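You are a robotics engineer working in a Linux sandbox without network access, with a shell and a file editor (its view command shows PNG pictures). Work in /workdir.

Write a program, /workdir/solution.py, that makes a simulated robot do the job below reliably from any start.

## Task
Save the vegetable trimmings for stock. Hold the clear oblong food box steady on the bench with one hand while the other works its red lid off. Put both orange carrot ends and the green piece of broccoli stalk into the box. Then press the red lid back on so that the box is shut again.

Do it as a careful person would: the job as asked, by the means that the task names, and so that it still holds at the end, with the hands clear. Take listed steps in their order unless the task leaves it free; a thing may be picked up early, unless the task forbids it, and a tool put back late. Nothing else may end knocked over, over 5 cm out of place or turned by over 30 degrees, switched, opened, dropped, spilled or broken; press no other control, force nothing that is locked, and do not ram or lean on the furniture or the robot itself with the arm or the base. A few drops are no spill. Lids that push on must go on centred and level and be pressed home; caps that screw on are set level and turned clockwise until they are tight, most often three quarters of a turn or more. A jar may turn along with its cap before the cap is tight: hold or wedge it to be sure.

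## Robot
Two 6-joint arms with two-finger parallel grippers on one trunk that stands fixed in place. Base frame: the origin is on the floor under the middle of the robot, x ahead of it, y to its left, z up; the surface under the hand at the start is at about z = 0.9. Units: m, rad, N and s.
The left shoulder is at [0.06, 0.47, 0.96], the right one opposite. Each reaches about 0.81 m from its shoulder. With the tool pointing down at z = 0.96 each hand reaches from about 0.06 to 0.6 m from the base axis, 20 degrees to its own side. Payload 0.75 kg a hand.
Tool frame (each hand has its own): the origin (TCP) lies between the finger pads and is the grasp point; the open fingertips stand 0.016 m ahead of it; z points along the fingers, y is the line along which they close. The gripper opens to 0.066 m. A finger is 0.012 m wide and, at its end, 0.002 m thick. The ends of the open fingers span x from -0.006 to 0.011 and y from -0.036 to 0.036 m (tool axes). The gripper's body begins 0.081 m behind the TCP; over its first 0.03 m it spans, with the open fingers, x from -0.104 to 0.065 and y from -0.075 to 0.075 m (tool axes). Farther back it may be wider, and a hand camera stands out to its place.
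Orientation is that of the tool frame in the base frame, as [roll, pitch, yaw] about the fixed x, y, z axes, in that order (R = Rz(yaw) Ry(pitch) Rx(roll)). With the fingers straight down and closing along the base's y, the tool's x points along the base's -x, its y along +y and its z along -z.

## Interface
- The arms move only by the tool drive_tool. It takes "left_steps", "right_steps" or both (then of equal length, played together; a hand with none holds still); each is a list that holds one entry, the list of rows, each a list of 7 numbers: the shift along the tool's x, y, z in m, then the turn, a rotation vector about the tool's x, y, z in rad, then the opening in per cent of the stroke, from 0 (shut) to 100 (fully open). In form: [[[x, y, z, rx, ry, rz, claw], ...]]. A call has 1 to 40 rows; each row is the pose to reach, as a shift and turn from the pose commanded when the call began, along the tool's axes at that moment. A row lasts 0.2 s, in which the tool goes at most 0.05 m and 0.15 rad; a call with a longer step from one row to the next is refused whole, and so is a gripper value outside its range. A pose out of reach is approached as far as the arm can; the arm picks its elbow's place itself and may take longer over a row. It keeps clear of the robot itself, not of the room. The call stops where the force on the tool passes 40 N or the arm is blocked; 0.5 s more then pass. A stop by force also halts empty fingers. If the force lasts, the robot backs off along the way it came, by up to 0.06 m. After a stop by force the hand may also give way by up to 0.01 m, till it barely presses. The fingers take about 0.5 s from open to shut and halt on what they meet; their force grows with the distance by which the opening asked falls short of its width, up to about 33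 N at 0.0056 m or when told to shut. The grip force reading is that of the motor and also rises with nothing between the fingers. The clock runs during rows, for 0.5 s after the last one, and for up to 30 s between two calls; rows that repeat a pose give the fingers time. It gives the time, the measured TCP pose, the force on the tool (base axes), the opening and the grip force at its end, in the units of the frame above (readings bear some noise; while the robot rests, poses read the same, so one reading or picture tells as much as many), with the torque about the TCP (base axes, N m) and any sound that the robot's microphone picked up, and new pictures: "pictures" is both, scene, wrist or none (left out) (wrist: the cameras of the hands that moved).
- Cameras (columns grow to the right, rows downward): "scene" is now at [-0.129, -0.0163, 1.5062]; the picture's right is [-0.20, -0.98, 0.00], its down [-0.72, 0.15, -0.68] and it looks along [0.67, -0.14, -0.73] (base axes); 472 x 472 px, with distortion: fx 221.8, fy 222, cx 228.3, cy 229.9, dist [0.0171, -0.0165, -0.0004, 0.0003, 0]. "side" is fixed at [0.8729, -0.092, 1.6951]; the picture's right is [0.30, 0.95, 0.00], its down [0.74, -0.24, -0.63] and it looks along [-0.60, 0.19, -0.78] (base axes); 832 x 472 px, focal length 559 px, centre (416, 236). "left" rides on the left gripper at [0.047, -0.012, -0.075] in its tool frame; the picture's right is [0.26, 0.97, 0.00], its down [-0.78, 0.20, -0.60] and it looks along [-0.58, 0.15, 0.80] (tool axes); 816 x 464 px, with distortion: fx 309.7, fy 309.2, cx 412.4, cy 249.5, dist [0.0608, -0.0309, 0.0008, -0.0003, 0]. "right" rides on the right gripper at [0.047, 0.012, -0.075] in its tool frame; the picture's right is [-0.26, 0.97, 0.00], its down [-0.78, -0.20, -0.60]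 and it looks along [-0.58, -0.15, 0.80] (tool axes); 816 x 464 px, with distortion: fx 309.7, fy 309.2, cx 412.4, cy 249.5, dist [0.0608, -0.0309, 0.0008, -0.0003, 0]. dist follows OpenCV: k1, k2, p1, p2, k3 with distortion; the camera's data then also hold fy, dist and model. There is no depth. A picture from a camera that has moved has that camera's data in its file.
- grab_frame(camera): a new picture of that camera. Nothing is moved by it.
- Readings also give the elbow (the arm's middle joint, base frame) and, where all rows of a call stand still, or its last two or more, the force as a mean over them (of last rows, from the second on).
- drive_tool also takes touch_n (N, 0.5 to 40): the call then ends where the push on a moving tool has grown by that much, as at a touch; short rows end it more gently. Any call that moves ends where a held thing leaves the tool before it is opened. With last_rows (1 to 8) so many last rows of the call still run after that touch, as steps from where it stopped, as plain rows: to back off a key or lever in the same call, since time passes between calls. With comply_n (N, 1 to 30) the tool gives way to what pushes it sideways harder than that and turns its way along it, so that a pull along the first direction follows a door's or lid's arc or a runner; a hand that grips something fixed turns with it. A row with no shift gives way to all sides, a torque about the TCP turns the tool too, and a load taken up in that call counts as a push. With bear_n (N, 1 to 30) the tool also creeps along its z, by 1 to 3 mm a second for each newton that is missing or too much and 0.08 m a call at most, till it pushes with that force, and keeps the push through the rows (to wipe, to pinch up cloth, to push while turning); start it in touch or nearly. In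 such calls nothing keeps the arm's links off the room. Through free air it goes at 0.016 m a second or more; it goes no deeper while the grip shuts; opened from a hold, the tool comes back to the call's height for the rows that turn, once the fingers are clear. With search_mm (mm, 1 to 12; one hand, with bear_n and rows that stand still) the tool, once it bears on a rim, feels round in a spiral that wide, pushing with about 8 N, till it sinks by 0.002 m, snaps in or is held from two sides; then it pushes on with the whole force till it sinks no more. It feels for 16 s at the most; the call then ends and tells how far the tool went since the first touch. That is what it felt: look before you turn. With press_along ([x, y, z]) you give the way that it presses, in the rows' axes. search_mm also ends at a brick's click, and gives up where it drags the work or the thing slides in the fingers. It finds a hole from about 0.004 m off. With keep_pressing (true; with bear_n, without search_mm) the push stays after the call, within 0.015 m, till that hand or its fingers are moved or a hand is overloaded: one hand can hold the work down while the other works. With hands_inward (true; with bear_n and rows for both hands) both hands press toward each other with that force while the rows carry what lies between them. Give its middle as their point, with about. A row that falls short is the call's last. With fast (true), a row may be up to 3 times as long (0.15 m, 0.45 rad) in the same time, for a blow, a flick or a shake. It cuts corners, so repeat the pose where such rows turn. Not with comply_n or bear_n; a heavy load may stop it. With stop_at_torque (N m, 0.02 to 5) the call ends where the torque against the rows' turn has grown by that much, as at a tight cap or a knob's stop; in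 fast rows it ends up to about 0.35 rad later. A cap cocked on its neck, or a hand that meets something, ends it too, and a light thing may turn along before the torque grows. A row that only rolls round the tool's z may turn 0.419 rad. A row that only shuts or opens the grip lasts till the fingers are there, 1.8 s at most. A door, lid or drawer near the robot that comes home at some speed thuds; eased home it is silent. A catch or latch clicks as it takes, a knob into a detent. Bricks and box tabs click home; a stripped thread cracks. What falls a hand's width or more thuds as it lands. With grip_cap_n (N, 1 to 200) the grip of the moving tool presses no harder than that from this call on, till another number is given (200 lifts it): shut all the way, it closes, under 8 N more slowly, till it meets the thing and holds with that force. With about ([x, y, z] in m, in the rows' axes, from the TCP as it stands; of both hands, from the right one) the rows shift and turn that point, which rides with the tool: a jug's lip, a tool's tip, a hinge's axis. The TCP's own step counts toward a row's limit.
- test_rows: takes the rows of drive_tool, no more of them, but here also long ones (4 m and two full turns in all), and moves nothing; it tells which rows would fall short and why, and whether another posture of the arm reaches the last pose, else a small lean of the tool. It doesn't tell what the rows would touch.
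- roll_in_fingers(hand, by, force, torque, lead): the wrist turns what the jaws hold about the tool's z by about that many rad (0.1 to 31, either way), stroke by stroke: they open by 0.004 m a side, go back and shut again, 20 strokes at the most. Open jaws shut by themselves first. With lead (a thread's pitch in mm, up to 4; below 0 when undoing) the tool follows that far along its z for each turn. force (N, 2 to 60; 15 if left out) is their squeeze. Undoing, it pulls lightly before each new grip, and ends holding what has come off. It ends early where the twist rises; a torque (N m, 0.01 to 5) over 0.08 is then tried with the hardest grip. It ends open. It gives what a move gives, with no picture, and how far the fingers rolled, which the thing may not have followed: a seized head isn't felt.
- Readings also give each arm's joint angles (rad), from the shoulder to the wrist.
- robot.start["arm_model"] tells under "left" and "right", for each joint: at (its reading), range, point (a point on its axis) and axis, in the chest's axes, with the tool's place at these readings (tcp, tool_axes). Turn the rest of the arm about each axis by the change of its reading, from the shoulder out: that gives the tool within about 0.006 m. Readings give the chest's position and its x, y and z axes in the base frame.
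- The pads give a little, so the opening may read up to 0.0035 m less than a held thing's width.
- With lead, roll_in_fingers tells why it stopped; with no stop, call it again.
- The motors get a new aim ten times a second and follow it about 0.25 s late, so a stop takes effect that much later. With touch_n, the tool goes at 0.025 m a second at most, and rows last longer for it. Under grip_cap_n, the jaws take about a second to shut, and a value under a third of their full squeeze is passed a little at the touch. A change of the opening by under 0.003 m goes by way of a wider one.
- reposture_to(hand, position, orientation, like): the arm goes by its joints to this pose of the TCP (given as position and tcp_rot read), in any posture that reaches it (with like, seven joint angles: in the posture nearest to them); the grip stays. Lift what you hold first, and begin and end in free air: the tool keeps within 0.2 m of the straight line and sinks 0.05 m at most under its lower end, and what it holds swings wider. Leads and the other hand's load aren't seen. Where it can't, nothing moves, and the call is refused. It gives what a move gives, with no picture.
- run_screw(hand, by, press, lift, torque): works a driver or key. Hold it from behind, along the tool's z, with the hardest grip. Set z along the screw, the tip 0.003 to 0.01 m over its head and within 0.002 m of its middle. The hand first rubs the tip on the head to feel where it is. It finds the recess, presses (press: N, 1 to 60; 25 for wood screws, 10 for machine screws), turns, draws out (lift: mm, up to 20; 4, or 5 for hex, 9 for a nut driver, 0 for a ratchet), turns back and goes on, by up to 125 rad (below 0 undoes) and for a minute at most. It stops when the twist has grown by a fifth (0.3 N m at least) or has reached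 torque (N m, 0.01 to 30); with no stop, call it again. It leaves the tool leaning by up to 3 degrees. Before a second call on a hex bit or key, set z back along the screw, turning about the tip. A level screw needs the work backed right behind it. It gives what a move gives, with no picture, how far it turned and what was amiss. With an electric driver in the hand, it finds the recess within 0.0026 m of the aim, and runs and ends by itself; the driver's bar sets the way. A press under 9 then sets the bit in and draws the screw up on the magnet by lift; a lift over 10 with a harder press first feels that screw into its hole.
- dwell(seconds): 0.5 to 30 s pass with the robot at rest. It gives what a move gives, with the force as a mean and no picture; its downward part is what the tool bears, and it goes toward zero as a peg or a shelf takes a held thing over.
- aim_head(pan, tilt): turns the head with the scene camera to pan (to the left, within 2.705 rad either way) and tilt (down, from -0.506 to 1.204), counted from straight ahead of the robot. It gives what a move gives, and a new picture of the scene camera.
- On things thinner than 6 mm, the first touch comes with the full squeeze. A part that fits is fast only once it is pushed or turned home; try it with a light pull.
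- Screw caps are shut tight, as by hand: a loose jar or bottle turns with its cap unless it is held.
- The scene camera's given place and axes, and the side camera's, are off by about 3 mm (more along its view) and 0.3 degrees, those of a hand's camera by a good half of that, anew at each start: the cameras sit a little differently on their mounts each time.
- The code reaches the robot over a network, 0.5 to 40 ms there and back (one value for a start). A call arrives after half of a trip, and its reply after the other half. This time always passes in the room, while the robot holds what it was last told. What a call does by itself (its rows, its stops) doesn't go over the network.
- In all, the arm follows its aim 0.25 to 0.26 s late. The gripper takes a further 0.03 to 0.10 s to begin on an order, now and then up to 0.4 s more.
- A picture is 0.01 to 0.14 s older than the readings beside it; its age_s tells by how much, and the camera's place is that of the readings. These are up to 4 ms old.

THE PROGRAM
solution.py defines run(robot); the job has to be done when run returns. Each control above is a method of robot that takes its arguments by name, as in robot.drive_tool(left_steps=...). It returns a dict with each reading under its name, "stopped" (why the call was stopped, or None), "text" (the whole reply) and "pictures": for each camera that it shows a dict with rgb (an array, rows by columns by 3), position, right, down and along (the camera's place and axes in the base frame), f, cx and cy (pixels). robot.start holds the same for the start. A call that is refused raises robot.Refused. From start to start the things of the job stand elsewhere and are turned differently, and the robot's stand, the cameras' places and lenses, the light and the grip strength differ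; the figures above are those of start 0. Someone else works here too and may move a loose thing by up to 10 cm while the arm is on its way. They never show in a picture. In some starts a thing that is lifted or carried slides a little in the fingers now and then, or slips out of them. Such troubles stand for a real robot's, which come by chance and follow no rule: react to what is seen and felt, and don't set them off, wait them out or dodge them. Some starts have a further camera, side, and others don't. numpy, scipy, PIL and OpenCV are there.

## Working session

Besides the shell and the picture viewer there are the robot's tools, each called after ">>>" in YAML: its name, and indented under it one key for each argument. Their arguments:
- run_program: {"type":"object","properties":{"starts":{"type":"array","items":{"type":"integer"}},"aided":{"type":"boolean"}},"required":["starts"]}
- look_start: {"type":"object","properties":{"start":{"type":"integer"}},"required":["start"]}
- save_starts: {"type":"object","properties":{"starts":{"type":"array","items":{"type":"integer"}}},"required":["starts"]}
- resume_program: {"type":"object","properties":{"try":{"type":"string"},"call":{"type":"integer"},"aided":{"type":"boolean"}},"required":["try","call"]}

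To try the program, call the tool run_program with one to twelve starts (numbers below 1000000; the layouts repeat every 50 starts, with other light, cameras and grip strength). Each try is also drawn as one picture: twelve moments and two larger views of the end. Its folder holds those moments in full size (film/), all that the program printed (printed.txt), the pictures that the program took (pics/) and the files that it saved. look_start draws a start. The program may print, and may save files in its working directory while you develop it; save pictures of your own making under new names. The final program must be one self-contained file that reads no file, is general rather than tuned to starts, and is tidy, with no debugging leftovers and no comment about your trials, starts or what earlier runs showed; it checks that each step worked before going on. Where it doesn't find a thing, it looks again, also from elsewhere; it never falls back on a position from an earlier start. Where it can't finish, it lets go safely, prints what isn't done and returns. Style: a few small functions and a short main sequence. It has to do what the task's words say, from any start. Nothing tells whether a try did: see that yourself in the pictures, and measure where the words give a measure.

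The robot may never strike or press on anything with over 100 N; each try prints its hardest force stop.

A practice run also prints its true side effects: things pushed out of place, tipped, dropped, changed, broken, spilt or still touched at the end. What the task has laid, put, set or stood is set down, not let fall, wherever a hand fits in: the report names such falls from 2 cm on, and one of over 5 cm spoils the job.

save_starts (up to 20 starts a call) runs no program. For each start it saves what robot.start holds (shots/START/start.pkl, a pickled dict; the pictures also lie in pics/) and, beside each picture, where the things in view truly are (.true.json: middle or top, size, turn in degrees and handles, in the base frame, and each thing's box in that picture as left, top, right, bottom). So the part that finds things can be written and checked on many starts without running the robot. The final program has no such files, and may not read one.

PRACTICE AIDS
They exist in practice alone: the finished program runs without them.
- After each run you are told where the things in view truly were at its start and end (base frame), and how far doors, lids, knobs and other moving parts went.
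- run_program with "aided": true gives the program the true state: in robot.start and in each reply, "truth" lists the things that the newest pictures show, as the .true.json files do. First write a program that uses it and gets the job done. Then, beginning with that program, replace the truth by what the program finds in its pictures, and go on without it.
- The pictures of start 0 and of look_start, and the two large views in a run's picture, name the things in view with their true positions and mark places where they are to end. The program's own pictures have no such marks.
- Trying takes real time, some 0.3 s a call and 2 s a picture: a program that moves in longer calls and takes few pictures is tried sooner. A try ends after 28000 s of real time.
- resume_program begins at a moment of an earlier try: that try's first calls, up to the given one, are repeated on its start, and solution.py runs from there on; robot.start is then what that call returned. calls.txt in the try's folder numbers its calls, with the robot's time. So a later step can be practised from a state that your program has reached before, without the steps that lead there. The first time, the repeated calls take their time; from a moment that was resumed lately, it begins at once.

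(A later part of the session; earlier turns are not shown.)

```bash
cd /workdir; cat src/d_arms.py src/e_looking.py
```

```text
# -------------------------------------------------------------------------------------- arms

JOINTS = [0, 1, 3, 4, 5, 6]                                      # the readings of the six joints that move
ERROR_SPREAD = np.r_[np.radians([1.5, 1.5, 1.5, 4, 3, 3]), 0.008, 0.008, 0.005]     # joints, then shoulder
ELBOW, WRIST = 2, 4


def dead_band(reach):
    """How far short friction stops each joint; the shoulder's friction grows with its load."""
    return np.array([3.2, max(41 * reach, 12), 8, 2.2, 4.3, 2.4]) * 1e-3


def orientation(axes):
    return Rotation.from_matrix(np.transpose(axes)).as_matrix()


class Chain:
    """An arm's kinematics, from the joints to the fingertips."""

    def __init__(self, start, name):
        model = {key: np.array(value) for key, value in start["arm_model"][name].items()}
        chest = Pose(start["chest position"], orientation(start["chest axes"]))
        self.zero, self.points = model["at"][JOINTS], chest @ model["point"][JOINTS]
        axes = model["axis"][JOINTS] @ chest.R.T
        self.axes = axes / np.linalg.norm(axes, axis=1, keepdims=True)
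        self.tips = chest @ Pose(model["tcp"], orientation(model["tool_axes"])) @ Pose(TIP)
        self.low, self.high = model["range"][JOINTS].T + [[0.08], [-0.08]]
        self.low[[ELBOW, WRIST]] = 0.9, 0.13      # a straight elbow reads false forces, a straight wrist jerks

    def forward(self, q):
        link, axes, points = Pose(), [], []
        for axis, point, angle in zip(self.axes, self.points, q - self.zero):
            axes.append(link.R @ axis)
            points.append(link @ point)
            link = link @ Pose().moved(by=axis * angle, about=point)
        tips = link @ self.tips
        return tips, np.vstack([np.cross(axes, tips.p - points).T, np.transpose(axes)])

    def solve(self, pose, q):
        """Joint angles near q that give the pose, or None."""
        for _ in range(40):
            tips, jacobian = self.forward(q)
            miss = tips.way_to(pose)
            if np.abs(miss).max() < 2e-5:
                return q
            step = np.linalg.solve(jacobian.T @ jacobian + 1e-6 * np.eye(6), jacobian.T @ miss)
            q = q + step * min(1, 0.4 / np.abs(step).max())
        return None

    def posture(self, pose):
        """Joint angles that give the pose with the elbow up and the wrist bent down, or None."""
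        shoulder, elbow, wrist = self.points[[1, ELBOW, WRIST]]
        stretch = np.linalg.norm(pose @ (self.tips.inverse() @ wrist) - shoulder)
        if stretch > np.linalg.norm(elbow - shoulder) + np.linalg.norm(wrist - elbow) - 0.002:
            return None
        heading = np.arctan2(*(pose.p - shoulder)[1::-1])
        q = self.solve(pose, np.array([heading, 0, 1.5, 0, 1.2, 0]))
        if q is not None and q[WRIST] < 0:
            q = self.solve(pose, q * [1, 1, 1, 1, -1, 1] + [0, 0, 0, np.pi, 0, np.pi])
        return None if q is None else (q + np.pi) % (2 * np.pi) - np.pi


class Hand:
    """One arm. Its poses are true ones: errors holds what its readings have been found to be off by."""

    def __init__(self, rig, name):
        self.rig, self.name, self.chain = rig, name, Chain(rig.robot.start, name)
        self.shoulder = Pose(self.chain.points[0])
        self.errors, self.refuge = np.zeros(9), None      # refuge: where its load can be let go
        self.mount, self.mount_share = None, 0
        self.opening, self.sag, self.command = STROKE, np.zeros(6), self.read_pose()
        self.read_joints()

    def reading(self, key):
        return self.rig.reply[f"{self.name}_{key}"]

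    def read_pose(self):
        return Pose(self.reading("position"), Rotation.from_euler("xyz", self.reading("tcp_rot")).as_matrix()) @ Pose(TIP)

    def read_joints(self):
        rounded = np.array(self.reading("joint angles"))[JOINTS]
        exact = self.chain.solve(self.read_pose(), rounded)
        self.q = rounded if exact is None else exact

    def pose_at(self, q, errors=None):
        errors = self.errors if errors is None else errors
        return self.chain.forward(q + errors[:6])[0].moved(errors[6:])

    @property
    def pose(self):
        return self.pose_at(self.q)

    @property
    def width(self):
        return self.reading("grip_width")

    def posture(self, pose):
        """The readings of the joints at a pose, or None."""
        q = self.chain.posture(pose.moved(-self.errors[6:]))
        return None if q is None else q - self.errors[:6]

    def ease(self, *poses):
        """The least room that a joint has left at these poses; below zero if one is out of reach."""
        postures = [self.posture(pose) for pose in poses]
        return min(-1 if q is None else np.minimum(q - self.chain.low, self.chain.high - q).min() for q in postures)

    def leaning(self, pose):
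        """The pose with the hand leant toward the shoulder, or away, as far as it takes to reach it."""
        axis = np.cross(pose.p - self.shoulder.p, UP)
        for angle in np.radians(sorted(range(-21, 50, 3), key=abs)):
            leant = pose.moved(by=axis / np.linalg.norm(axis) * angle)
            if self.ease(leant) > 0:
                return leant
        raise Trouble(f"the {self.name} hand cannot reach its place")

    def drive(self, poses, **options):
        """Commands these poses one after the other, in as many rows as they take."""
        steps = []
        for before, after in zip([self.command] + poses, poses):
            way = before.way_to(after)
            count = 1 + int(max(np.linalg.norm(way[:3]) / 0.042, np.linalg.norm(way[3:]) / 0.13))
            steps += [before.moved(*np.split(way * (i + 1) / count, 2)) for i in range(count)]
        for first in range(0, len(steps), 40):
            part, tcp = steps[first:first + 40], self.command @ Pose(-TIP)
            rows = [[*Pose().way_to(tcp.inverse() @ step @ Pose(-TIP)).tolist(), 100 * self.opening / STROKE] for step in part]
            stopped = self.rig.call("drive_tool", **{f"{self.name}_steps": [rows]}, **options)["stopped"]
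            self.command = self.read_pose() if stopped else part[-1]
            self.read_joints()
            check(not stopped, f"a move was {stopped}")

    def path_to(self, goal, step):
        """Joint angles along the straight line to goal; a wide turn goes the way of the joints."""
        start, end = self.pose, self.posture(goal)
        check(self.ease(goal) > -0.06, f"the {self.name} hand cannot reach its place")
        way, swing = start.way_to(goal), end - self.q
        count = 1 + int(max(np.linalg.norm(way[:3]) / step, np.abs(swing).max() / 0.11))
        path = []
        for share in np.arange(1, count + 1) / count:
            q, pose = self.q + swing * share + self.errors[:6], start.moved(*np.split(way * share, 2))
            if np.abs(swing).max() > 1:
                pose = Pose(pose.p, self.chain.forward(q)[0].R)
            exact = self.chain.solve(pose.moved(-self.errors[6:]), q)
            path.append((q if exact is None else exact) - self.errors[:6])
        return path

    def go(self, goal, step=0.03, touching=False):
        """Goes to goal, aiming past it by each joint's sag and dead band."""
        start, path, band = self.q, self.path_to(goal, step), dead_band(self.shoulder.distance(goal))
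        aimed, signs, commands = self.chain.solve(self.command, start), np.zeros(6), []
        lead = self.sag if aimed is None else aimed - start
        for before, q in zip([start] + path, path):
            turning = np.abs(q - before) > 0.0015 / len(path)
            signs = np.where(turning, np.sign(q - before), signs)
            lead = np.where(turning, self.sag + signs * band, lead)
            commands.append(self.chain.forward(q + lead)[0])
        self.drive(commands)
        if not touching:
            lag = path[-1] + lead - self.q
            self.sag = np.where(np.abs(self.q - start) > 0.004, lag - signs * band,
                                np.clip(self.sag, lag - band, lag + band))

    def shove(self, up):
        """Pulls up or presses down harder. The elbow gives way to that, so the command also moves out or in."""
        outward = (self.command.p - self.shoulder.p) * [1, 1, 0] / self.shoulder.distance(self.command)
        self.drive([self.command.moved(up * (UP + 0.4 * outward))])

    def jaws(self, opening, force=200, rows=3):
        self.opening = float(min(opening, STROKE))
        self.drive([self.command] * rows, grip_cap_n=force)

    def look(self):
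        """A new view from the hand. The open fingertips in it tell how the camera truly sits."""
        view, pose = self.rig.view(self.name), self.pose
        if self.mount is None:
            self.mount = self.read_pose().inverse() @ view.pose
        view.pose = pose @ self.mount
        if self.mount_share < 0.97 and self.width > STROKE - 0.001:
            fit = fit_edges(view, finger_edges, leaves_dark, pose, [0.002] * 3 + [0.004] * 3, (20, 12, 6, 3), view.pose.p)
            if fit.share > max(self.mount_share, 0.6):
                self.mount, self.mount_share = fit.pose.inverse() @ view.pose, fit.share
                view.pose = pose @ self.mount
        for side in (1, -1):
            view.hide(pose @ np.vstack(finger_corners(side, self.width, (0, 0.03, 0.06))))
        return view

    def learn_errors(self, sightings, lid):
        """Fits the errors to sightings (joint angles, pose from the camera) of the lid; gives the worst miss."""
        def misses(errors):
            ways = [lid.way_to(self.pose_at(q, errors) @ self.mount @ seen) for q, seen in sightings]
            return np.r_[np.ravel(ways / np.repeat([0.0012, 0.02], 3)), errors / ERROR_SPREAD]

        result = least_squares(misses, self.errors, x_scale=ERROR_SPREAD, loss="soft_l1", f_scale=2)
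        self.errors = result.x
        return np.abs(result.fun[:-9]).max()

    def rise(self):
        if self.pose.p[2] < CARRY - 0.005:
            self.go(self.leaning(self.pose.at_height(CARRY)), step=0.015)

    def travel(self, goal):
        """Goes up, across and down, so that the fingers and their load pass over everything."""
        self.rise()
        if goal.p[2] < CARRY:
            self.go(self.leaning(goal.at_height(CARRY)))
        self.go(self.leaning(goal))

    def release(self):
        """Opens a little and draws the fingers back."""
        self.jaws(self.width + 0.009)
        self.refuge = None
        if self.pose.p[2] < CARRY - 0.005:
            self.go(self.leaning(self.pose.backed(0.05)), step=0.008, touching=True)

    def rest(self):
        """Goes where it hides nothing from the head's camera."""
        home = Pose(self.shoulder.p * [0, 1, 0] + [0.28, 0, BENCH + 0.24], aim(0, 90))
        self.rise()
        self.opening = STROKE
        if np.abs(self.pose.way_to(home)).max() > 0.1:
            self.go(home, step=0.04)


class Rig:
    """The robot, and what is known of the job."""

    def __init__(self, robot):
        self.robot, self.reply = robot, robot.start
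        self.left, self.right = Hand(self, "left"), Hand(self, "right")
        self.lid, self.box, self.shut = None, None, True
        self.stowed = 0      # trimmings in the box, where one may hide another

    def call(self, tool, **arguments):
        reply = getattr(self.robot, tool)(**arguments)
        self.reply = {**self.reply, **reply}
        for sound in re.findall(r"\b(pop|snap)\b", reply["text"]):
            self.shut = sound == "snap"
        return reply

    def view(self, camera):
        return View(self.call("grab_frame", camera=camera)["pictures"][camera])

    def overview(self):
        self.right.rest()
        self.left.rest()
        return self.view("scene")


# ----------------------------------------------------------------------------------- looking

HEAD_TURNS = ((-0.2, 0.9), (0.3, 0.9), (-0.7, 0.9), (-0.2, 0.6))
LID_LOOKOUTS = {     # in the lid's frame
    "right": [Pose([0, -0.03, 0.12], aim(90, 85)), Pose([0, -0.05, 0.07], aim(90, 65)), Pose([0.1, 0, 0.06], aim(180, 60)),
              Pose([-0.03, 0, 0.1], aim(180, 90, 180)), Pose([-0.06, 0, 0.06], aim(180, 65, 180))],
    "left": [Pose([-0.16, 0, 0.09], aim(0, 58)), Pose([-0.14, -0.04, 0.07], aim(25, 52)),
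             Pose([-0.14, 0.03, 0.06], aim(-20, 48))]}
BOX_LOOKOUT = Pose([0, -0.018, 0.115], aim(90, 88))
SEARCH_SHIFTS = ((0, 0, 0), (-0.05, -0.03, 0.05), (0.06, 0.05, 0.03), (-0.03, 0.13, 0.05), (0.06, -0.08, 0.03))


def spot_lid(rig, height=LID_SHUT, height_spread=0.001, tilt_spread=0.001):
    """Finds the lid roughly with the head's camera."""
    last, within = (Pose(), 0.7) if rig.lid is None else (rig.lid, 0.3)
    for turned in (None, *HEAD_TURNS):
        if turned:
            rig.call("aim_head", pan=turned[0], tilt=turned[1])
        lid = nearest(find_things(rig.overview(), LID, BENCH + height, height_spread, tilt_spread), last, within)
        if lid:
            rig.lid = lid.pose
            return lid.pose
    raise Trouble("the lid is not to be seen")


def see_lid(hand, guess, tilt_spread=0.01):
    lid = fit_lid(hand.look(), guess, hand.pose.p, tilt_spread)
    check(lid, "the lid is not where it should be")
    hand.rig.lid = lid
    return lid


def find_lid(rig):
    """The exact pose of the lid, wherever it lies or leans."""
    guess = spot_lid(rig, (LID_SHUT + LID_LYING) / 2, 0.02, 0.3)
    for shift in SEARCH_SHIFTS:
        rig.right.travel((on_bench(*guess.p[:2], -90) @ Pose([0, 0, 0.15], aim(90, 88))).moved(shift))
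        lid = fit_lid(rig.right.look(), guess, guess.p, 0.3)
        if lid:
            rig.lid = lid
            return lid
    raise Trouble("the lid is not to be seen from close by")


def calibrate(rig):
    """Each hand looks at the lid from several sides, and learns from it where it truly is."""
    lid = spot_lid(rig)
    for hand in (rig.right, rig.left):
        sightings, miss = [], 0
        for lookout in LID_LOOKOUTS[hand.name]:
            hand.travel(lid @ lookout)
            view = hand.look()
            seen = fit_lid(view, lid, hand.pose.p, 0.06)
            if seen:
                sightings.append((hand.q, view.pose.inverse() @ seen))
                miss = hand.learn_errors(sightings, lid)
        check(len(sightings) >= len(LID_LOOKOUTS[hand.name]) - 1 and miss < 3, "the views of the lid do not agree")
        hand.rest()
    check(spot_lid(rig).distance(lid) < 0.005, "the box has been moved")


def see_box(rig):
    """Finds the box from above, open or shut, and gives the view."""
    hand = rig.right
    hand.rise()
    if not hand.refuge:
        hand.opening = STROKE
    for shift in SEARCH_SHIFTS:
        for _ in range(3):
            hand.travel((rig.box @ BOX_LOOKOUT).moved(shift))
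            view = hand.look()
            box = fit_lid(view, rig.box.moved(LID_SHUT * UP), None, 0.01) if rig.shut else fit_box(view, rig.box)
            if not box:
                break
            last, rig.box, shift = rig.box, on_bench(*box.p[:2], box.yaw_deg), (0, 0, 0)
            if box.distance(last) < 0.012:
                return view
    raise Trouble("the box is not to be seen")


def trimmings_in(view, box):
    found = find_things(view, CARROT, BENCH) + find_things(view, STALK, BENCH)
    return sorted((thing for thing in found if thing.pose.distance(box) < 0.42), key=lambda thing: thing.pose.distance(box))


def add_missing(known, found):
    """Adds to known those of found that are new, up to the number that there is of each kind."""
    for thing in found:
        alike = [other for other in known if other.kind is thing.kind]
        if len(alike) < TRIMMINGS[thing.kind.name] and not nearest(alike, thing.pose, 0.025):
            known.append(thing)


Stock = namedtuple("Stock", "inside outside room_at")


def take_stock(rig):
    """Where all the trimmings are, and where the bench is free."""
    overview = rig.overview()
    from_above = trimmings_in(see_box(rig), rig.box)

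    def in_box(thing):
        return not rig.shut and outside_by(rig.box.inverse() @ thing.pose.p, BOX.half_sides, BOX.radius) < -0.015

    known = []
    add_missing(known, filter(in_box, from_above))
    add_missing(known, trimmings_in(overview, rig.box) + from_above)
    for shift in SEARCH_SHIFTS[1:]:
        if len(known) < sum(TRIMMINGS.values()):
            rig.right.travel((rig.box @ BOX_LOOKOUT).moved(shift))
            add_missing(known, trimmings_in(rig.right.look(), rig.box))
    inside, outside = list(filter(in_box, known)), [thing for thing in known if not in_box(thing)]
    check(len(outside) + max(len(inside), rig.stowed) >= sum(TRIMMINGS.values()), "a trimming is not to be seen")
    rig.stowed = sum(TRIMMINGS.values()) - len(outside)
    return Stock(inside, outside, bench_room(overview, rig.box))
```

```bash
cd /workdir; cat src/a_geometry.py src/b_shapes.py src/f_trimmings.py
```

```text
"""Opens the food box, puts the vegetable trimmings in and presses the lid back on.

Units are m, rad and N, or degrees where a name says so. A hand's pose is that of the point
between its fingertips. The box's frame has its origin on the bench under its middle, the lid's
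in the middle of its top; x runs along them to the robot's right, y away from the robot.
"""
import re
from collections import namedtuple
from copy import copy
from itertools import product

import cv2
import numpy as np
from scipy.optimize import least_squares
from scipy.spatial.transform import Rotation

UP = np.array([0.0, 0.0, 1.0])
BENCH = 0.9
RIM = 0.061                  # heights over the bench: the open box's rim,
LID_SHUT = 0.068             # the lid's top on the box,
LID_LYING = 0.027            # and the lid's top on the bench
CARRY = BENCH + 0.105        # fingertips this high take a load over the box
STROKE = 0.066
TIP = np.array([0.0032, 0.0, 0.0166])    # the fingertips, seen from the TCP


class Trouble(Exception):
    """A step has not worked; it can be begun again."""


def check(condition, trouble):
    if not condition:
        raise Trouble(trouble)


def first(choices, trouble):
    for choice in choices:
        return choice
    raise Trouble(trouble)


def best_first(rated):
    return [choice for _, choice in sorted(rated, key=lambda pair: -pair[0])]


# ---------------------------------------------------------------------------------- geometry

def turn(vector):
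    return cv2.Rodrigues(np.asarray(vector, float))[0]


def turn_deg(x=0, y=0, z=0):
    return Rotation.from_euler("xyz", [x, y, z], degrees=True).as_matrix()


def aim(heading_deg, slope_deg, roll_deg=0):
    """Orientation of fingers that point along a heading and down; unrolled, the camera is below."""
    return turn_deg(y=90 + slope_deg, z=heading_deg) @ turn_deg(z=roll_deg)


class Pose:
    """A position p and an orientation R; @ applies it to another pose or to points."""

    def __init__(self, p=(0, 0, 0), R=np.eye(3)):
        self.p, self.R = np.array(p, float), R

    def __matmul__(self, other):
        if isinstance(other, Pose):
            return Pose(self @ other.p, self.R @ other.R)
        return np.asarray(other, float) @ self.R.T + self.p

    def inverse(self):
        return Pose(-self.p @ self.R, self.R.T)

    def moved(self, shift=(0, 0, 0), by=(0, 0, 0), about=None):
        """Shifted, and turned by a rotation vector about a point, in the base's axes."""
        about, R = self.p if about is None else about, turn(by)
        return Pose(about + shift + R @ (self.p - about), R @ self.R)

    def backed(self, distance):
        return self @ Pose(-distance * UP)

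    def at_height(self, z):
        return Pose([*self.p[:2], z], self.R)

    def way_to(self, other):
        return np.r_[other.p - self.p, Rotation.from_matrix(other.R @ self.R.T).as_rotvec()]

    def distance(self, other):
        """Measured along the bench."""
        return np.linalg.norm(other.p[:2] - self.p[:2])

    @property
    def yaw_deg(self):
        return np.degrees(np.arctan2(self.R[1, 0], self.R[0, 0]))


def on_bench(x, y, yaw_deg=0):
    return Pose([x, y, BENCH], turn_deg(z=yaw_deg))


def oblong(a, b, radius, z=0.0, count=120):
    """Evenly spaced points round a rounded rectangle of half sides a and b, and their normals."""
    angle = np.radians(np.r_[np.add.outer([0, 90, 180, 270], np.linspace(0, 90, 31)).ravel(), 360])
    sx, sy = np.repeat([(1, 1), (-1, 1), (-1, -1), (1, -1), (1, 1)], [31, 31, 31, 31, 1], axis=0).T
    x, y = sx * (a - radius) + radius * np.cos(angle), sy * (b - radius) + radius * np.sin(angle)
    run = np.r_[0, np.cumsum(np.hypot(np.diff(x), np.diff(y)))]
    x, y, angle = (np.interp((np.arange(count) + 0.5) / count * run[-1], run, v) for v in (x, y, angle))
    return np.column_stack([x, y, 0 * x + z]), np.column_stack([np.cos(angle), np.sin(angle), 0 * x])


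def solid(*rings):
    return np.vstack([oblong(*ring, count=36)[0] for ring in rings])


# ------------------------------------------------------------------------------------ shapes

Colour = namedtuple("Colour", "hues_deg saturation chroma")     # the least saturation; chroma at its most vivid
Kind = namedtuple("Kind", "name colour half_sides radius points")
Thing = namedtuple("Thing", "kind pose")

CARROT = Kind("carrot end", Colour((12, 42), 0.25, 70), (.016, .016), .016,
              solid((.016, .016, .016, 0), (.015, .015, .015, .0115), (.006, .006, .006, .017)))
STALK = Kind("broccoli stalk", Colour((58, 110), 0.2, 33), (.0225, .011), .003,
             solid((.0197, .0082, .002, 0), (.0225, .011, .004, .003), (.0225, .011, .004, .015),
                   (.0197, .0082, .002, .018)))
LID = Kind("lid", Colour((-25, 11), 0.33, 50), (.085, .0493), .031,
           solid((.083, .047, .029, 0), (.085, .0493, .031, -.002), (.085, .0493, .031, -.017),
                 (.085, .025, .001, -LID_LYING)))
BOX = Kind("box", None, (.085, .0493), .02, solid((.071, .036, .018, 0), (.085, .0493, .031, LID_SHUT)))
TRIMMINGS = {CARROT.name: 2, STALK.name: 1}
BOX_RINGS = (.081, .045, .027, RIM), (.0755, .0395, .0215, RIM), (.069, .033, .017, .002)


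def outside_by(local, half_sides, radius):
    """How far points lie outside a rounded rectangle, seen from above; below zero inside it."""
    over = np.abs(local[..., :2]) - half_sides + radius
    return np.linalg.norm(np.maximum(over, 0), axis=-1) + np.minimum(over.max(-1), 0) - radius


def gap(things, points):
    """The least distance of the points from the upright prisms round the things."""
    gaps = [1.0]
    for kind, pose in things:
        local = pose.inverse() @ points
        over = local[..., 2] - kind.points[:, 2].max()
        gaps.append(np.maximum(outside_by(local, kind.half_sides, kind.radius), over).min())
    return min(gaps)


def wall_room(box, points):
    """How far the points that are lower than the box's rim stay from its sloping walls."""
    local = box.inverse() @ points
    local = local[local[:, 2] < RIM + 0.004]
    return (0.1 * local[:, 2] - outside_by(local, BOX_RINGS[2][:2], BOX_RINGS[2][2])).min()


def finger_corners(side, opening, depths):
    """A finger's four long edges at these depths behind its tip, in the hand's frame."""
    d = np.asarray(depths)[:, None]
    y = side * (opening / 2 + 0.0002)
    return [[x, y + side * out, 0] + d * [flare, side * spread, -1]
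            for (x, flare), (out, spread) in product(((.0049, .205), (-.0048, -.361)), ((.003, .415), (0, .099)))]


def hand_points(opening):
    """Points on the fingers, on the front of the gripper's body and on its cameras."""
    depths = np.linspace(0, 0.08, 17)
    fingers = [edge for side in (1, -1) for edge in finger_corners(side, opening, depths)]
    rail = list(product((-.035, .03), np.linspace(-.075, .075, 9), [-.097]))
    cameras = list(product(np.linspace(-.107, .062, 10), (-.03, -.01, .01, .03), (-.097, -.12)))
    return np.vstack(fingers + [rail, cameras])


def edge_arrays(edges):
    return np.array(edges, float).transpose(1, 0, 2)


def finger_edges(eye):
    """Like every edge model: points, tangents and outward ways of the outline seen from eye."""
    edges = []
    for side in (1, -1):
        near, _, _, far = finger_corners(side, STROKE, np.linspace(0.002, 0.03, 15))
        edges += [(p, near[1] - near[0], [1, 0, 0]) for p in near]
        edges += [(p, far[1] - far[0], [0, -side, 0]) for p in far]
        edges += [([x, side * 0.0332, 0], [1, 0, 0], [0, -side, 0]) for x in np.linspace(-.0032, .0033, 8)]
    return edge_arrays(edges)


def box_edges(eye):
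    rings = [oblong(*ring, count=70) for ring in BOX_RINGS]
    return edge_arrays([(p, np.cross(UP, n), n) for points, normals in rings for p, n in zip(points, normals)])


def tab_edges(eye, end):
    outer, inner, half = end * 0.0847, end * 0.0835, 0.0252
    x = outer if eye[2] > -0.026 else inner
    edges = [([x, y, -LID_LYING], [0, 1, 0], -UP) for y in np.linspace(-0.9, 0.9, 14) * half]
    return edges + [([inner if y * eye[1] > half else outer, y * half, z - LID_LYING], UP, [0, y, 0])
                    for y in (1, -1) for z in (.0015, .003, .0045, .006)]


def lid_edges(eye):
    skirt, bevel_down, bevel_in = 0.017, 0.0018, 0.0024
    ring, normals = oblong(*LID.half_sides, LID.radius)
    tangents, facing = np.cross(UP, normals), ((eye - ring) * normals).sum(1)
    side_seen, top_seen = facing > 0, eye[2] > 0
    bevel_seen = facing * bevel_down + (eye[2] + bevel_down) * bevel_in > 0
    hem, edges = side_seen & (eye[2] > -skirt), []
    if abs(eye[0]) > 0.088:
        end = np.sign(eye[0])
        hem &= (end * ring[:, 0] < 0.07) | (np.abs(ring[:, 1]) > 0.029)
        edges += tab_edges(eye, end)
    for i in np.flatnonzero(side_seen != np.roll(side_seen, 1)):
        p = ring[i] + (ring[i - 1] - ring[i]) * facing[i] / (facing[i] - facing[i - 1])
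        edges += [(p - UP * share * skirt, UP, normals[i]) for share in (.25, .45, .65, .85)]
    for points, seen in ((ring - UP * bevel_down, side_seen != bevel_seen),
                         (ring - normals * bevel_in, bevel_seen != top_seen)):
        edges += zip(points[seen], tangents[seen], normals[seen] + UP)
    return edge_arrays(edges + [(p - UP * skirt, t, -UP) for p, t in zip(ring[hem], tangents[hem])])


# ------------------------------------------------------------------------------ the trimmings

PLAY = 0.018     # the jaws open this much wider than what they take


def free_spots(stock, footprint, wish, swings_deg=(0,)):
    """The poses at which a footprint lies on bare bench, the nearest to wish first."""
    shifts = sorted(plan_grid(np.zeros(3), 0.3, 0.015).reshape(-1, 3), key=np.linalg.norm)
    for shift, swing in product(shifts, np.radians(swings_deg)):
        spot = wish.moved(shift, swing * UP)
        points = spot @ footprint
        if stock.room_at(points).min() > 0.025 and gap(stock.outside, points) > 0.035:
            yield spot


def width_in(thing, grasp):
    return np.ptp((grasp.inverse() @ thing.kind.points)[:, 1])


def room_for(grasp, thing, obstacles):
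    points = hand_points(width_in(thing, grasp) + PLAY)
    return gap(obstacles, np.vstack([(thing.pose @ grasp).backed(distance) @ points for distance in (0, 0.03)]))


def grasps_of(hand, thing, obstacles, most_tilt_deg):
    """The grasps, in the thing's frame, that the hand reaches and has room for; the most upright first."""
    ways = [range(0, 360, 15)] if thing.kind is CARROT else [(0, 180), (90, 270), (20, 160, 200, 340)]
    for headings, tilt in product(ways, range(0, most_tilt_deg + 1, 6)):
        rated = []
        for heading, roll in product(headings, (0, 180)):
            grasp = Pose(0.0095 * UP, aim(heading, 90 - tilt, roll)).backed(-0.0055)
            place = thing.pose @ grasp
            room = hand.ease(place, place.backed(0.03)) > 0.05 and room_for(grasp, thing, obstacles)
            if room > 0.004:
                rated.append((100 * min(room, 0.02) - 0.4 * abs(hand.posture(place)[-1]), grasp))
        yield from best_first(rated)


def see_trimming(hand, thing):
    found = find_things(hand.look(), thing.kind, thing.pose.p[2], 0.002, slack=0.12)
    seen = nearest(found, thing.pose, 0.022)
    check(seen, f"the {thing.kind.name} is not where it was")
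    swing = 0 if thing.kind is CARROT else (seen.pose.yaw_deg - thing.pose.yaw_deg + 90) % 180 - 90
    return Thing(thing.kind, Pose(seen.pose.p, turn_deg(z=thing.pose.yaw_deg + swing)))


def pick(hand, thing, grasp):
    hand.rise()
    hand.opening = width_in(thing, grasp) + PLAY
    hand.travel((thing.pose @ grasp).backed(0.08))
    for distance in (0.03, 0):
        thing = see_trimming(hand, thing)
        hand.go((thing.pose @ grasp).backed(distance), step=0.008)
    hand.jaws(0, force=12, rows=7)
    check(0.012 < hand.width < width_in(thing, grasp) + 0.005, f"the fingers have missed the {thing.kind.name}")
    hand.refuge = hand.pose.moved(0.001 * UP)
    hand.rise()
    check(hand.width > 0.012, f"the {thing.kind.name} has slipped out")


def set_down(hand, place):
    hand.travel(place.moved(0.02 * UP))
    hand.go(place, step=0.005, touching=True)
    hand.release()


def plan_drop(rig, load, inside):
    """Where in the box the right hand can let go of its load (points in its frame), clear of the rest."""
    points, rated = np.vstack([load, hand_points(rig.right.width + 0.01)]), []
    for x, lean, pitch in product(np.linspace(-0.036, 0.036, 7), range(-24, 25, 12), (0, 12)):
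        place = rig.box @ Pose([x, 0, 0], turn_deg(y=lean) @ aim(90, 90 - pitch))
        place = place.moved((BENCH + 0.007 - (place @ points)[:, 2].min()) * UP)
        room = gap(inside, place @ load) if inside else abs(x)
        while gap(inside, place @ points) < -0.002:
            place = place.moved(0.002 * UP)
        if wall_room(rig.box, place @ points) > 0.005:
            rated.append((room - place.p[2] - 0.0002 * (abs(lean) + pitch), place))
    return first((place for place in best_first(rated) if rig.right.ease(place, place.moved(RIM * UP)) > 0),
                 "the right hand cannot reach into the box")


def obstacles_round(rig, stock, thing):
    return [Thing(BOX, rig.box), Thing(LID, rig.lid)] + [other for other in stock.outside if other is not thing]


def plan_moves(rig, stock, things, keep_clear):
    """Ways to lay one of the things where the right hand can take it, and away from the points keep_clear."""
    for (hand, tilt), thing in product(((rig.right, 30), (rig.left, 48), (rig.right, 48)), things):
        obstacles = obstacles_round(rig, stock, thing)
        grasps = list(grasps_of(hand, thing, obstacles, tilt))
        for spot in free_spots(stock, thing.kind.points, thing.pose, (0, 30, -30, 60, -60, 90, -90)) if grasps else ():
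            laid = Thing(thing.kind, spot)
            if gap([laid], keep_clear) > 0.025 and any(grasps_of(rig.right, laid, obstacles, 30)):
                for grasp in grasps:
                    if hand.ease(spot @ grasp) > 0.05 and room_for(grasp, laid, obstacles) > 0.012:
                        yield hand, thing, grasp, spot


def move_aside(rig, stock, things, keep_clear=np.zeros((1, 3))):
    hand, thing, grasp, spot = first(plan_moves(rig, stock, things, keep_clear), "no trimming can be laid aside")
    if hand is rig.left:
        rig.right.rest()
    pick(hand, thing, grasp)
    set_down(hand, (spot @ grasp).moved(0.002 * UP))


def put_in_box(rig, stock, thing, grasp):
    pick(rig.right, thing, grasp)
    see_box(rig)
    check(rig.right.width > 0.012, f"the {thing.kind.name} has slipped out")
    place = plan_drop(rig, grasp.inverse() @ thing.kind.points, stock.inside)
    rig.right.travel(place.moved((RIM + 0.01) * UP))
    rig.right.go(place, step=0.008, touching=True)
    rig.right.jaws(rig.right.width + 0.007)
    rig.right.refuge = None
    rig.stowed += 1
    rig.right.go(place.moved(RIM * UP), step=0.01, touching=True)


def fill_box(rig):
    for _ in range(9):
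        stock = take_stock(rig)
        if not stock.outside:
            return
        things = sorted(stock.outside, key=lambda thing: thing.kind is STALK)
        plan = next(((thing, grasp) for thing in things
                     for grasp in grasps_of(rig.right, thing, obstacles_round(rig, stock, thing), 36)), None)
        if plan:
            put_in_box(rig, stock, *plan)
        else:
            move_aside(rig, stock, things)
    raise Trouble("the trimmings do not stay in the box")
```

```bash
cd /workdir; cat src/c_pictures.py; cat dev/trace.py
```

```text
# ---------------------------------------------------------------------------------- pictures

class View:
    """A picture, with its colour cast taken out, and the camera that took it."""

    def __init__(self, picture):
        rgb = picture["rgb"].astype(np.float32)
        low, high = rgb.min(-1), rgb.max(-1)
        grey = np.median(rgb[(low > 0.7 * high) & (low > 40) & (high < 235)], axis=0)
        self.rgb = rgb * (grey.mean() / grey).astype(np.float32)
        axes = np.column_stack([picture["right"], picture["down"], picture["along"]])
        self.pose = Pose(picture["position"], Rotation.from_matrix(axes).as_matrix())
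        self.focal = np.array([picture["f"], picture.get("fy", picture["f"])])
        self.centre = np.array([picture["cx"], picture["cy"]])
        self.distortion = np.array(picture.get("dist", np.zeros(5)), float)
        self.hidden = np.zeros(rgb.shape[:2], np.uint8)
        hue, self.saturation, self.value = cv2.split(cv2.cvtColor(self.rgb, cv2.COLOR_RGB2HSV))
        self.hue = (hue + 60) % 360 - 60

    def project(self, points):
        local = self.pose.inverse() @ points
        x, y = np.moveaxis(local[..., :2] / np.maximum(local[..., 2:], 1e-3), -1, 0)
        k1, k2, p1, p2, k3 = self.distortion
        r2 = np.minimum(x * x + y * y, 3.0)
        k = 1 + r2 * (k1 + r2 * (k2 + r2 * k3))
        bent = [x * k + 2 * p1 * x * y + p2 * (r2 + 2 * x * x), y * k + 2 * p2 * x * y + p1 * (r2 + 2 * y * y)]
        return np.stack(bent, -1) * self.focal + self.centre

    def on_plane(self, pixel, z):
        """The point at height z that a pixel shows; None if it looks too flat for that."""
        lens = np.vstack([np.column_stack([np.diag(self.focal), self.centre]), UP])
        ray = self.pose.R @ [*cv2.undistortPoints(np.array([[pixel]], float), lens, self.distortion).ravel(), 1]
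        return self.pose.p + ray * (z - self.pose.p[2]) / ray[2] if ray[2] < -0.2 else None

    def hide(self, points):
        hull = cv2.convexHull(np.clip(self.project(points), -9999, 9999).round().astype(np.int32))
        cv2.fillConvexPoly(self.hidden, hull, 1)
        cv2.polylines(self.hidden, [hull], True, 1, 9)

    def shows(self, pixels, unless=None):
        blocked = self.hidden if unless is None else self.hidden | unless
        u, v = np.moveaxis(np.clip(np.round(pixels), -1, 9999).astype(int), -1, 0)
        height, width = blocked.shape
        return (u > 3) & (u < width - 4) & (v > 3) & (v < height - 4) & (blocked[v % height, u % width] == 0)

    def sample(self, pixels):
        return cv2.remap(self.rgb, pixels.astype(np.float32), None, cv2.INTER_LINEAR, borderMode=cv2.BORDER_REPLICATE)

    def patches(self, colour):
        """The outlines of the patches of a colour."""
        (low, high), saturation, chroma = colour
        mask = (self.hue > low) & (self.hue < high) & (self.saturation > saturation) & (self.value > 25)
        mask = cv2.morphologyEx(mask.astype(np.uint8), cv2.MORPH_OPEN, np.ones((2, 2), np.uint8))
        labels = cv2.connectedComponents(mask)[1]
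        vivid = np.isin(labels, labels[(mask > 0) & (self.saturation * self.value > chroma)])
        outlines = cv2.findContours(vivid.astype(np.uint8), cv2.RETR_EXTERNAL, cv2.CHAIN_APPROX_NONE)[0]
        return [outline[:, 0] - 0.5 for outline in outlines if len(outline) > 8]


def plan_grid(middle, span, cell):
    """Points of a level square about middle; columns run along the base's x, rows along its y."""
    x, y = np.meshgrid(*[np.arange(-span, span + cell / 2, cell)] * 2)
    return middle + np.stack([x, y, 0 * x], -1)


def redness(rgb):
    return (rgb[..., 0] - rgb[..., 1:].mean(-1)) / (rgb.sum(-1) + 25)


def leaves_red(inner, outer):
    a, b = redness(inner), redness(outer)
    return (a - b) * (a > 0.1) * (b < 0.6 * a) / 0.06


def leaves_dark(inner, outer):
    a, b = np.sqrt(inner.max(-1)), np.sqrt(outer.max(-1))
    return (b - a) * (a < 9.5) / 1.5


def changes_shade(inner, outer):
    return np.minimum(np.abs((inner - outer).mean(-1)) / 3, 6)


def find_steps(view, pixels, normals, reach, contrast):
    """How far along each normal the clearest step in colour lies, and whether there is one."""
    along, half = np.arange(-reach - 3, reach + 3.01, 0.5), 5
    middles, rows = along[half:-half], np.arange(len(pixels))
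    lines = view.sample(pixels[:, None] + normals[:, None] * along[:, None])
    steps = contrast(lines[:, :-2 * half], lines[:, 2 * half:])
    best = np.argmax(steps * np.exp(-0.3 * (middles / reach) ** 2), axis=1)
    window = lines[rows[:, None], best[:, None] + np.arange(2 * half + 1)]
    window = window - window[:, -2:].mean(1, keepdims=True)
    inner = window[:, :2].mean(1, keepdims=True)
    share = np.clip((window * inner).sum(-1) / ((inner ** 2).sum(-1) + 1e-6), 0, 1)
    return middles[best] + (share.sum(1) - half - 0.5) / 2, steps[rows, best] > 1


Fit = namedtuple("Fit", "hits share pose")


def fit_edges(view, model, contrast, guess, spread, reaches, about=None, nudge=(0, 0, 0)):
    """Moves guess, which may be off by spread (m, rad), till the model's edges lie on the picture's."""
    x, prior = np.r_[nudge, 0, 0, 0.0], np.array(spread) ** -2.0

    def placed(x):
        return guess.moved(x[:3], x[3:], about)

    for reach in reaches:
        pose = placed(x)
        points, tangents, outward = model(pose.inverse() @ view.pose.p)
        pixels = view.project(pose @ points)
        along, out = (view.project(pose @ (points + 1e-4 * way)) - pixels for way in (tangents, outward))
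        normals = along[:, ::-1] * [1, -1] / (np.linalg.norm(along, axis=1, keepdims=True) + 1e-12)
        normals *= np.sign((normals * out).sum(1, keepdims=True))
        offsets, found = find_steps(view, pixels, normals, reach, contrast)
        targets = pixels + normals * offsets[:, None]
        found &= view.shows(targets)
        if found.sum() < 10:
            return Fit(0, 0, guess)

        def misses(x):
            return ((view.project(placed(x) @ points) - targets) * normals).sum(1)[found]

        for scale in np.maximum(reach / np.array([4, 6, 8, 10]), 0.6):
            miss = misses(x)
            slopes = np.column_stack([(misses(x + step) - miss) / 1e-5 for step in np.eye(6) * 1e-5])
            weighted = slopes.T * 0.25 / (1 + (miss / scale) ** 2)
            x = x - np.linalg.solve(weighted @ slopes + np.diag(prior), weighted @ miss + prior * x)
    hits = (np.abs(miss) < 1.2).sum()
    return Fit(hits, hits / max(view.shows(pixels).sum(), hits, 1), placed(x))


def fit_outline(view, kind, outline, guess, spread, slack):
    """Fits a shape to the free sides of a patch of colour; None unless they match."""
    ways = oblong(1, 1, 1, count=24)[1][:, :2]
    extent = outline @ ways.T
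    covers = (view.value < 55) | (view.saturation > 0.4)
    free = view.shows(outline[extent.argmax(0)] + 3 * ways, unless=covers)
    if free.sum() < 10:
        return None

    def misses(x):
        pixels = view.project(guess.moved(x[:3] * spread[:3], x[3:] * spread[3:]) @ kind.points)
        return np.r_[((pixels @ ways.T).max(0) - extent.max(0) - 0.4)[free], x]

    result = least_squares(misses, np.zeros(6), loss="soft_l1", max_nfev=30)
    miss, size = np.sqrt(np.mean(result.fun[:-6] ** 2)), np.ptp(extent, axis=0).mean()
    pose = guess.moved(result.x[:3] * spread[:3], result.x[3:] * spread[3:])
    return Fit(-result.cost, free.mean(), pose) if miss < 0.6 + slack * size else None


def hull_area(pixels):
    return cv2.contourArea(cv2.convexHull(pixels.astype(np.float32)))


def halves(outline):
    centred = outline - outline.mean(0)
    side = centred @ np.linalg.svd(centred, full_matrices=False)[2][0] > 0
    return outline[side], outline[~side]


def find_things(view, kind, z, height_spread=0.001, tilt_spread=0.001, slack=0.035):
    """All things of a kind in a picture; z is the height at which their frames are expected."""
    spread = np.array([0.2, 0.2, height_spread, tilt_spread, tilt_spread, 3])
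    yaws, leans = (-90,) if kind is CARROT else (-90, -30, -150), (0, -35, 35) if tilt_spread > 0.2 else (0,)
    outlines, things = view.patches(kind.colour), []
    while outlines:
        outline = outlines.pop()
        middle = view.on_plane(outline.mean(0), z)
        if middle is None:
            continue
        guesses = [Pose(middle, turn_deg(x=lean, z=yaw)) for lean, yaw in product(leans, yaws)]
        size = hull_area(outline) / hull_area(view.project(guesses[0] @ kind.points))
        if kind is CARROT and 1.6 < size < 2.8:     # two that touch
            outlines += halves(outline)
        elif 0.2 < size < 2:
            fits = [fit for fit in (fit_outline(view, kind, outline, guess, spread, slack) for guess in guesses) if fit]
            if fits:
                pose = max(fits, key=lambda fit: fit.hits).pose
                swing = -pose.yaw_deg if kind is CARROT else 180 * (pose.yaw_deg > 0)
                things.append(Thing(kind, pose @ Pose(R=turn_deg(z=swing))))
    return things


def nearest(things, pose, within):
    thing = min(things, key=lambda thing: thing.pose.distance(pose), default=None)
    return thing if thing and thing.pose.distance(pose) < within else None


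def fit_lid(view, guess, about, tilt_spread):
    """The lid's exact pose, if it is in the picture; about is the point where guess is best."""
    spread, reaches = [0.005] * 3 + [tilt_spread] * 2 + [0.05], (16, 10, 6, 4, 3, 3)
    starts = [(guess, nudge * 0.005) for nudge in np.vstack([np.zeros(3), np.eye(3), -np.eye(3)])]
    starts += [(thing.pose, np.zeros(3)) for thing in find_things(view, LID, guess.p[2], 0.02, tilt_spread)]
    fit = max((fit_edges(view, lid_edges, leaves_red, start, spread, reaches, about, nudge)
               for start, nudge in starts), key=lambda fit: fit.hits)
    return fit.pose if fit.hits > 30 and fit.share > 0.55 else None


def search_rim(view, near):
    """The place within a hand's length of near where edges run most like the box's rim."""
    cell, grid = 0.0015, plan_grid(near.p + RIM * UP, 0.21, 0.0015)
    pixels = view.project(grid)
    shade = cv2.GaussianBlur(view.sample(pixels).mean(-1), (0, 0), 0.8)
    slope = cv2.Sobel(shade, cv2.CV_32F, 1, 0) + 1j * cv2.Sobel(shade, cv2.CV_32F, 0, 1)
    usable = cv2.erode(view.shows(pixels).astype(np.uint8), np.ones((3, 3), np.uint8))
    grain = usable * slope ** 2 / (np.abs(slope) ** 2 + 15 ** 2)     # an edge's direction, without its sign
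    points, normals = (np.vstack(part) for part in zip(*[oblong(*ring) for ring in BOX_RINGS[:2]]))
    best = (-np.inf, near)
    for yaw in range(-180, 0, 3):
        R, stencil = turn_deg(z=yaw), np.zeros((121, 121), complex)
        u, v = (60 + points @ R.T / cell)[:, :2].round().astype(int).T
        stencil[v, u] = (normals @ R.T @ [1, 1j, 0]) ** 2
        score = sum(cv2.filter2D(part(grain).astype(np.float32), -1, part(stencil), borderType=cv2.BORDER_CONSTANT)
                    for part in (np.real, np.imag))
        _, top, _, (u, v) = cv2.minMaxLoc(cv2.GaussianBlur(score, (0, 0), 0.8))
        if top > best[0]:
            best = top, on_bench(*grid[v, u, :2], yaw)
    return best[1]


def fit_box(view, near):
    """The open box's pose, from the faint edges of its flange and floor; None if they are not seen."""
    view = copy(view)
    view.hidden = view.hidden | cv2.dilate((view.saturation > 0.27).astype(np.uint8), np.ones((7, 7), np.uint8))
    guess = search_rim(view, near)
    sight = (view.pose.p - guess.p) / np.linalg.norm(view.pose.p - guess.p)
    fit = max((fit_edges(view, box_edges, changes_shade, guess, [0.004] * 3 + [0.01, 0.01, 0.03], (4, 3, 2, 2),
                         guess.p + RIM * UP, sight * nudge) for nudge in (0, 0.004, -0.004)), key=lambda fit: fit.hits)
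    return fit.pose if fit.hits > 60 and fit.share > 0.45 else None


def bench_room(view, middle):
    """A function that tells how far points stay from anything that is not bare bench."""
    cell, grid = 0.005, plan_grid(on_bench(*middle.p[:2]).p, 0.5, 0.005)
    pixels = view.project(grid)
    plan = cv2.medianBlur(view.sample(pixels), 5)
    rough = cv2.morphologyEx(plan, cv2.MORPH_GRADIENT, np.ones((3, 3))).max(-1)
    plain = (rough < 0.16 * plan.max(-1)) & view.shows(pixels)
    areas = cv2.connectedComponents(plain.astype(np.uint8), connectivity=4)[1]
    close = plain & (np.linalg.norm(grid - grid[100, 100], axis=-1) < 0.18)
    bare = areas == np.bincount(areas[close]).argmax()
    room = cv2.distanceTransform(bare.astype(np.uint8), cv2.DIST_L2, 5) * cell

    def room_at(points):
        u, v = np.clip(np.round((points - grid[0, 0])[..., :2] / cell), 0, 200).astype(int).T
        return room[v, u].T

    return room_at




# ---- dev tracing
import pickle as _pk, functools as _ft, time as _tm, traceback as _tb
np.set_printoptions(precision=4, suppress=True, linewidth=200)
_S = dict(calls=0, depth=0, views=[], pics=0)
def log(*a):
    with open('log.txt', 'a') as f: print('  ' * _S['depth'] + ' '.join(str(x) for x in a), file=f)
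def _p(P): return '-' if P is None else '%s y%.1f t%.1f' % ((P.p * 1000).round(1), P.yaw_deg, np.degrees(np.arccos(min(1, abs(P.R[2, 2])))))
def _fmt(x):
    if isinstance(x, Pose): return _p(x)
    if isinstance(x, Thing): return x.kind.name[:3] + ' ' + _p(x.pose)
    if isinstance(x, Stock): return 'in[%s] out[%s]' % (_fmt(x.inside), _fmt(x.outside))
    if isinstance(x, (list, tuple)): return ', '.join(_fmt(y) for y in x)
    if isinstance(x, Hand): return x.name
    if isinstance(x, (int, float, str, np.floating)): return str(round(x, 4) if isinstance(x, float) else x)
    return ''
def _wrap(name, show=True):
    f = globals()[name]
    @_ft.wraps(f)
    def g(*a, **k):
        if show: log('>', name, _fmt(a))
        _S['depth'] += show; t = _tm.process_time()
        try: r = f(*a, **k)
        except Trouble as e:
            log('!! TROUBLE', e) if not hasattr(e, 'seen') else 0; e.seen = 1; raise
        except Exception:
            log(_tb.format_exc()); raise
        finally: _S['depth'] -= show
        if r is not None or not show: log('=', name, _fmt(r), '(%.1fs)' % (_tm.process_time() - t) if _tm.process_time() - t > 2 else '')
        return r
    globals()[name] = g
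for _n in 'find_box open_box fill_box shut_box let_go clear_the_way hold_box pinch_lid park_lid lay_lid_on slide_lid_home press_lid take_stock move_aside put_in_box pick set_down take_loose_lid_off'.split():
    if _n in globals(): _wrap(_n)
for _n in 'trimmings_in spot_lid fit_lid fit_box see_trimming plan_drop parking_place grip_on_lid is_home'.split():
    if _n in globals(): _wrap(_n, False)
_call = Rig.call
def call(self, tool, **k):
    if tool == 'drive_tool' and _S.get('scene'): k['pictures'] = 'scene'
    r = _call(self, tool, **k); _S['calls'] += 1
    extra = [l for l in r['text'].split('\n') if 'heard' in l or 'short' in l or 'reach' in l]
    if r.get('stopped') or extra: log('   [%d] **' % _S['calls'], r.get('stopped') or '', extra)
    T = r.get('truth')
    if T and r.get('pictures'):
        T = [t for t in T if t['name'] in ('lid', 'food box', 'carrot end', 'broccoli stalk')]
        s = ' | '.join('%s %s y%d t%d' % (t['name'][:3], (np.array(t['centre']) * 1000).round().astype(int), t['yaw'], t['tilt']) for t in T)
        if s != _S.get('truth'): log('   [%d] TRUE' % _S['calls'], s)
        _S['truth'] = s
    return r
Rig.call = call
_go = Hand.go
def go(self, goal, step=0.03, touching=False):
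    q0 = self.q; _go(self, goal, step, touching); w = goal.way_to(self.pose)
    _S.setdefault('moves', []).append(dict(call=_S['calls'], hand=self.name, q0=q0, q=self.q, cmd=self.chain.solve(self.command, self.q), goal=self.posture(goal), step=step, touching=touching, width=self.width, tips=self.pose.p, sag=self.sag))
    _pk.dump(_S['moves'], open('moves.pkl', 'wb'))
    if step < 0.012 or np.abs(w[:3]).max() > 0.008: log('[%d] go' % _S['calls'], self.name, (goal.p * 1000).round(), 'off', (w[:3] * 1000).round(1), np.degrees(w[3:]).round(1), 'q', self.q[2:].round(2), 'w', self.width)
Hand.go = go
_jaws = Hand.jaws
def jaws(self, *a, **k):
    _jaws(self, *a, **k); log('[%d] jaws' % _S['calls'], self.name, _fmt(a), k, '->', self.width, self.reading('grip_force'))
Hand.jaws = jaws
_shove = Hand.shove
def shove(self, s):
    _shove(self, s); log('[%d] shove' % _S['calls'], _p(self.pose), self.reading('ft_force'), self.rig.left.width)
Hand.shove = shove
_learn = Hand.learn_errors
def learn(self, *a):
    m = _learn(self, *a); log('errors', self.name, np.degrees(self.errors[:6]).round(1), (self.errors[6:] * 1000).round(1), 'miss %.1f' % m, 'mount %.2f' % self.mount_share); return m
Hand.learn_errors = learn
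_look = Hand.look
def look(self):
    v = _look(self); _S['views'].append(dict(call=_S['calls'], hand=self.name, cam=(v.pose.p, v.pose.R), pose=(self.pose.p, self.pose.R), width=self.width, truth=self.rig.reply.get('truth'),
        box=None if self.rig.box is None else (self.rig.box.p, self.rig.box.R), lid=None if self.rig.lid is None else (self.rig.lid.p, self.rig.lid.R), shut=self.rig.shut))
    _pk.dump(_S['views'], open('views.pkl', 'wb')); log('[%d] look' % _S['calls'], self.name); return v
Hand.look = look

_persist = persist
def persist(rig, step, tries):
    if step is not let_go:
        H = lambda h: dict(errors=h.errors, mount=None if h.mount is None else (h.mount.p, h.mount.R), share=h.mount_share, sag=h.sag, opening=h.opening, command=(h.command.p, h.command.R))
        P = lambda p: None if p is None else (p.p, p.R)
        _pk.dump(dict(left=H(rig.left), right=H(rig.right), box=P(rig.box), lid=P(rig.lid), shut=rig.shut, stowed=rig.stowed, start={k: rig.robot.start[k] for k in ('arm_model', 'chest position', 'chest axes')}), open('state_%s_%d.pkl' % (step.__name__, _S['calls']), 'wb'))
    return _persist(rig, step, tries)
def restore(robot, path):
    d = _pk.load(open(path, 'rb')); robot.start.update(d['start']); rig = Rig(robot)
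    for h in (rig.left, rig.right):
        e = d[h.name]; h.errors, h.mount_share, h.sag, h.opening = e['errors'], e['share'], e['sag'], e['opening']
        h.mount = e['mount'] and Pose(*e['mount']); h.command = Pose(*e['command']) if e['command'] else h.command
    rig.box, rig.lid, rig.shut, rig.stowed = Pose(*d['box']), Pose(*d['lid']), d['shut'], d['stowed']
    return rig
```

```bash
cd /workdir; ls runs | tail -30; python3 t33.py 'runs/043*'; cat t33.py
```

```text
040_start5
040_start6
041_start50
041_start52
041_start54
041_start60
041_start67
041_start68
041_start69
041_start72
041_start73
041_start74
041_start76
041_start77
042_start100
042_start101
042_start108
042_start110
042_start111
042_start119
042_start126
042_start134
043_start150
043_start151
043_start158
043_start160
043_start161
043_start169
043_start176
043_start184
043_start150 -1 [ 360. -142.] w ['64', '636'] 13.1 ['636', '636', '636', '636', '636', '632'] drift [2.1 2.2 4.5] box [((-2, -2, 0), 1), ((-1, -3, 0), 1)] 
043_start151 -1 [ 310. -200.] w ['636', '63'] 11.5 ['624', '624', '624', '624', '624', '622'] drift [0.7 1.1 3.8] box [((-2, -3, 0), 1), ((-1, -4, 0), 2)] 
043_start158 -1 [ 360. -150.] w ['628', '612'] 13.7 ['597', '597', '597', '593', '593', '593'] drift [1.7 1.9 4.4] box [((-3, -5, 0), 1), ((-7, -12, 0), 3)] SLIP
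043_start160 -1 [ 324. -150.] w ['646', '643'] 11.6 ['639', '639', '639', '639', '639', '639'] drift [1.1 1.6 4.4] box [((-2, -3, 0), 1), ((-2, -4, 0), 1)] 
043_start161  1 [ 360. -215.] w ['625', '622'] 13.2 ['618', '618', '618', '614', '614'] drift [1.  0.8 4. ] box [((2, -4, 0), -1), ((3, -5, 0), -1)] 
043_start169  1 [ 310. -196.] w ['637', '634'] 12.5 ['63', '63', '63', '63', '627'] drift [0.6 1.3 4.1] box [((3, -3, 0), -1), ((4, -4, 0), -1)] 
043_start176 -1 [ 310. -169.] w ['632', '626'] 12.4 ['621', '621', '621', '621', '619', '619'] drift [1.1 1.1 5.8] box [((-3, -3, 0), 2), ((-3, -5, 0), 1)] 
043_start184  1 [ 360. -195.] w ['627', '599'] 12.7 ['588', '585', '585', '577'] drift [ 0.8 -1.1  1.2] box [((6, -5, 0), 0), ((7, -6, 0), 0)] SLIP
043_start184  1 [ 368. -210.] w ['63', '619'] 11.9 ['616', '613', '61', '602', '596'] drift [ 2.4 -0.3  3.9] box [((4, -4, 0), -4), ((12, -18, 0), -10)] SLIP
import re,sys,glob,numpy as np
for run in sorted(sum((glob.glob(a) for a in sys.argv[1:]),[])):
    L=open(run+'/log.txt').read().split('\n')
    idx=[i for i,l in enumerate(L) if '> hold_box' in l]
    for i in idx:
        side=L[i].split()[-1]; j=next((k for k in range(i,len(L)) if '> fill_box' in L[k] or '> let_go' in L[k]),len(L)); S=L[i:j]
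        T=[(k,re.search(r'foo \[([^]]*)\] y(-?\d+) t(\d+)',l)) for k,l in enumerate(L[:j+12]) if 'TRUE' in l and 'foo' in l]
        b0=[m for k,m in T if k<=i][-1]; bs=[m for k,m in T if k>i]
        P=lambda m:np.array(m.group(1).split(),float)
        jw=[l.split('->')[1].split() for l in S if 'jaws left 0.0515' in l]
        sh=[re.search(r'shove \[([^]]*)\].*\[([^]]*)\] ([\d.]+)',l) for l in S if 'shove' in l]
        if not sh: print(run,'no shove'); continue
        print(run[5:].ljust(12),side.rjust(2),P(b0)[:2],'w',[j[0][3:] for j in jw],jw[-1][1],[s.group(3)[3:] for s in sh],'drift',(P(sh[-1])-P(sh[0])).round(1),'box',[(tuple((P(m)-P(b0)).astype(int).tolist()),int(m.group(2))+90) for m in (bs[:1]+bs[-1:])],'SLIP' if any('held thing' in l for l in S) else '')
```

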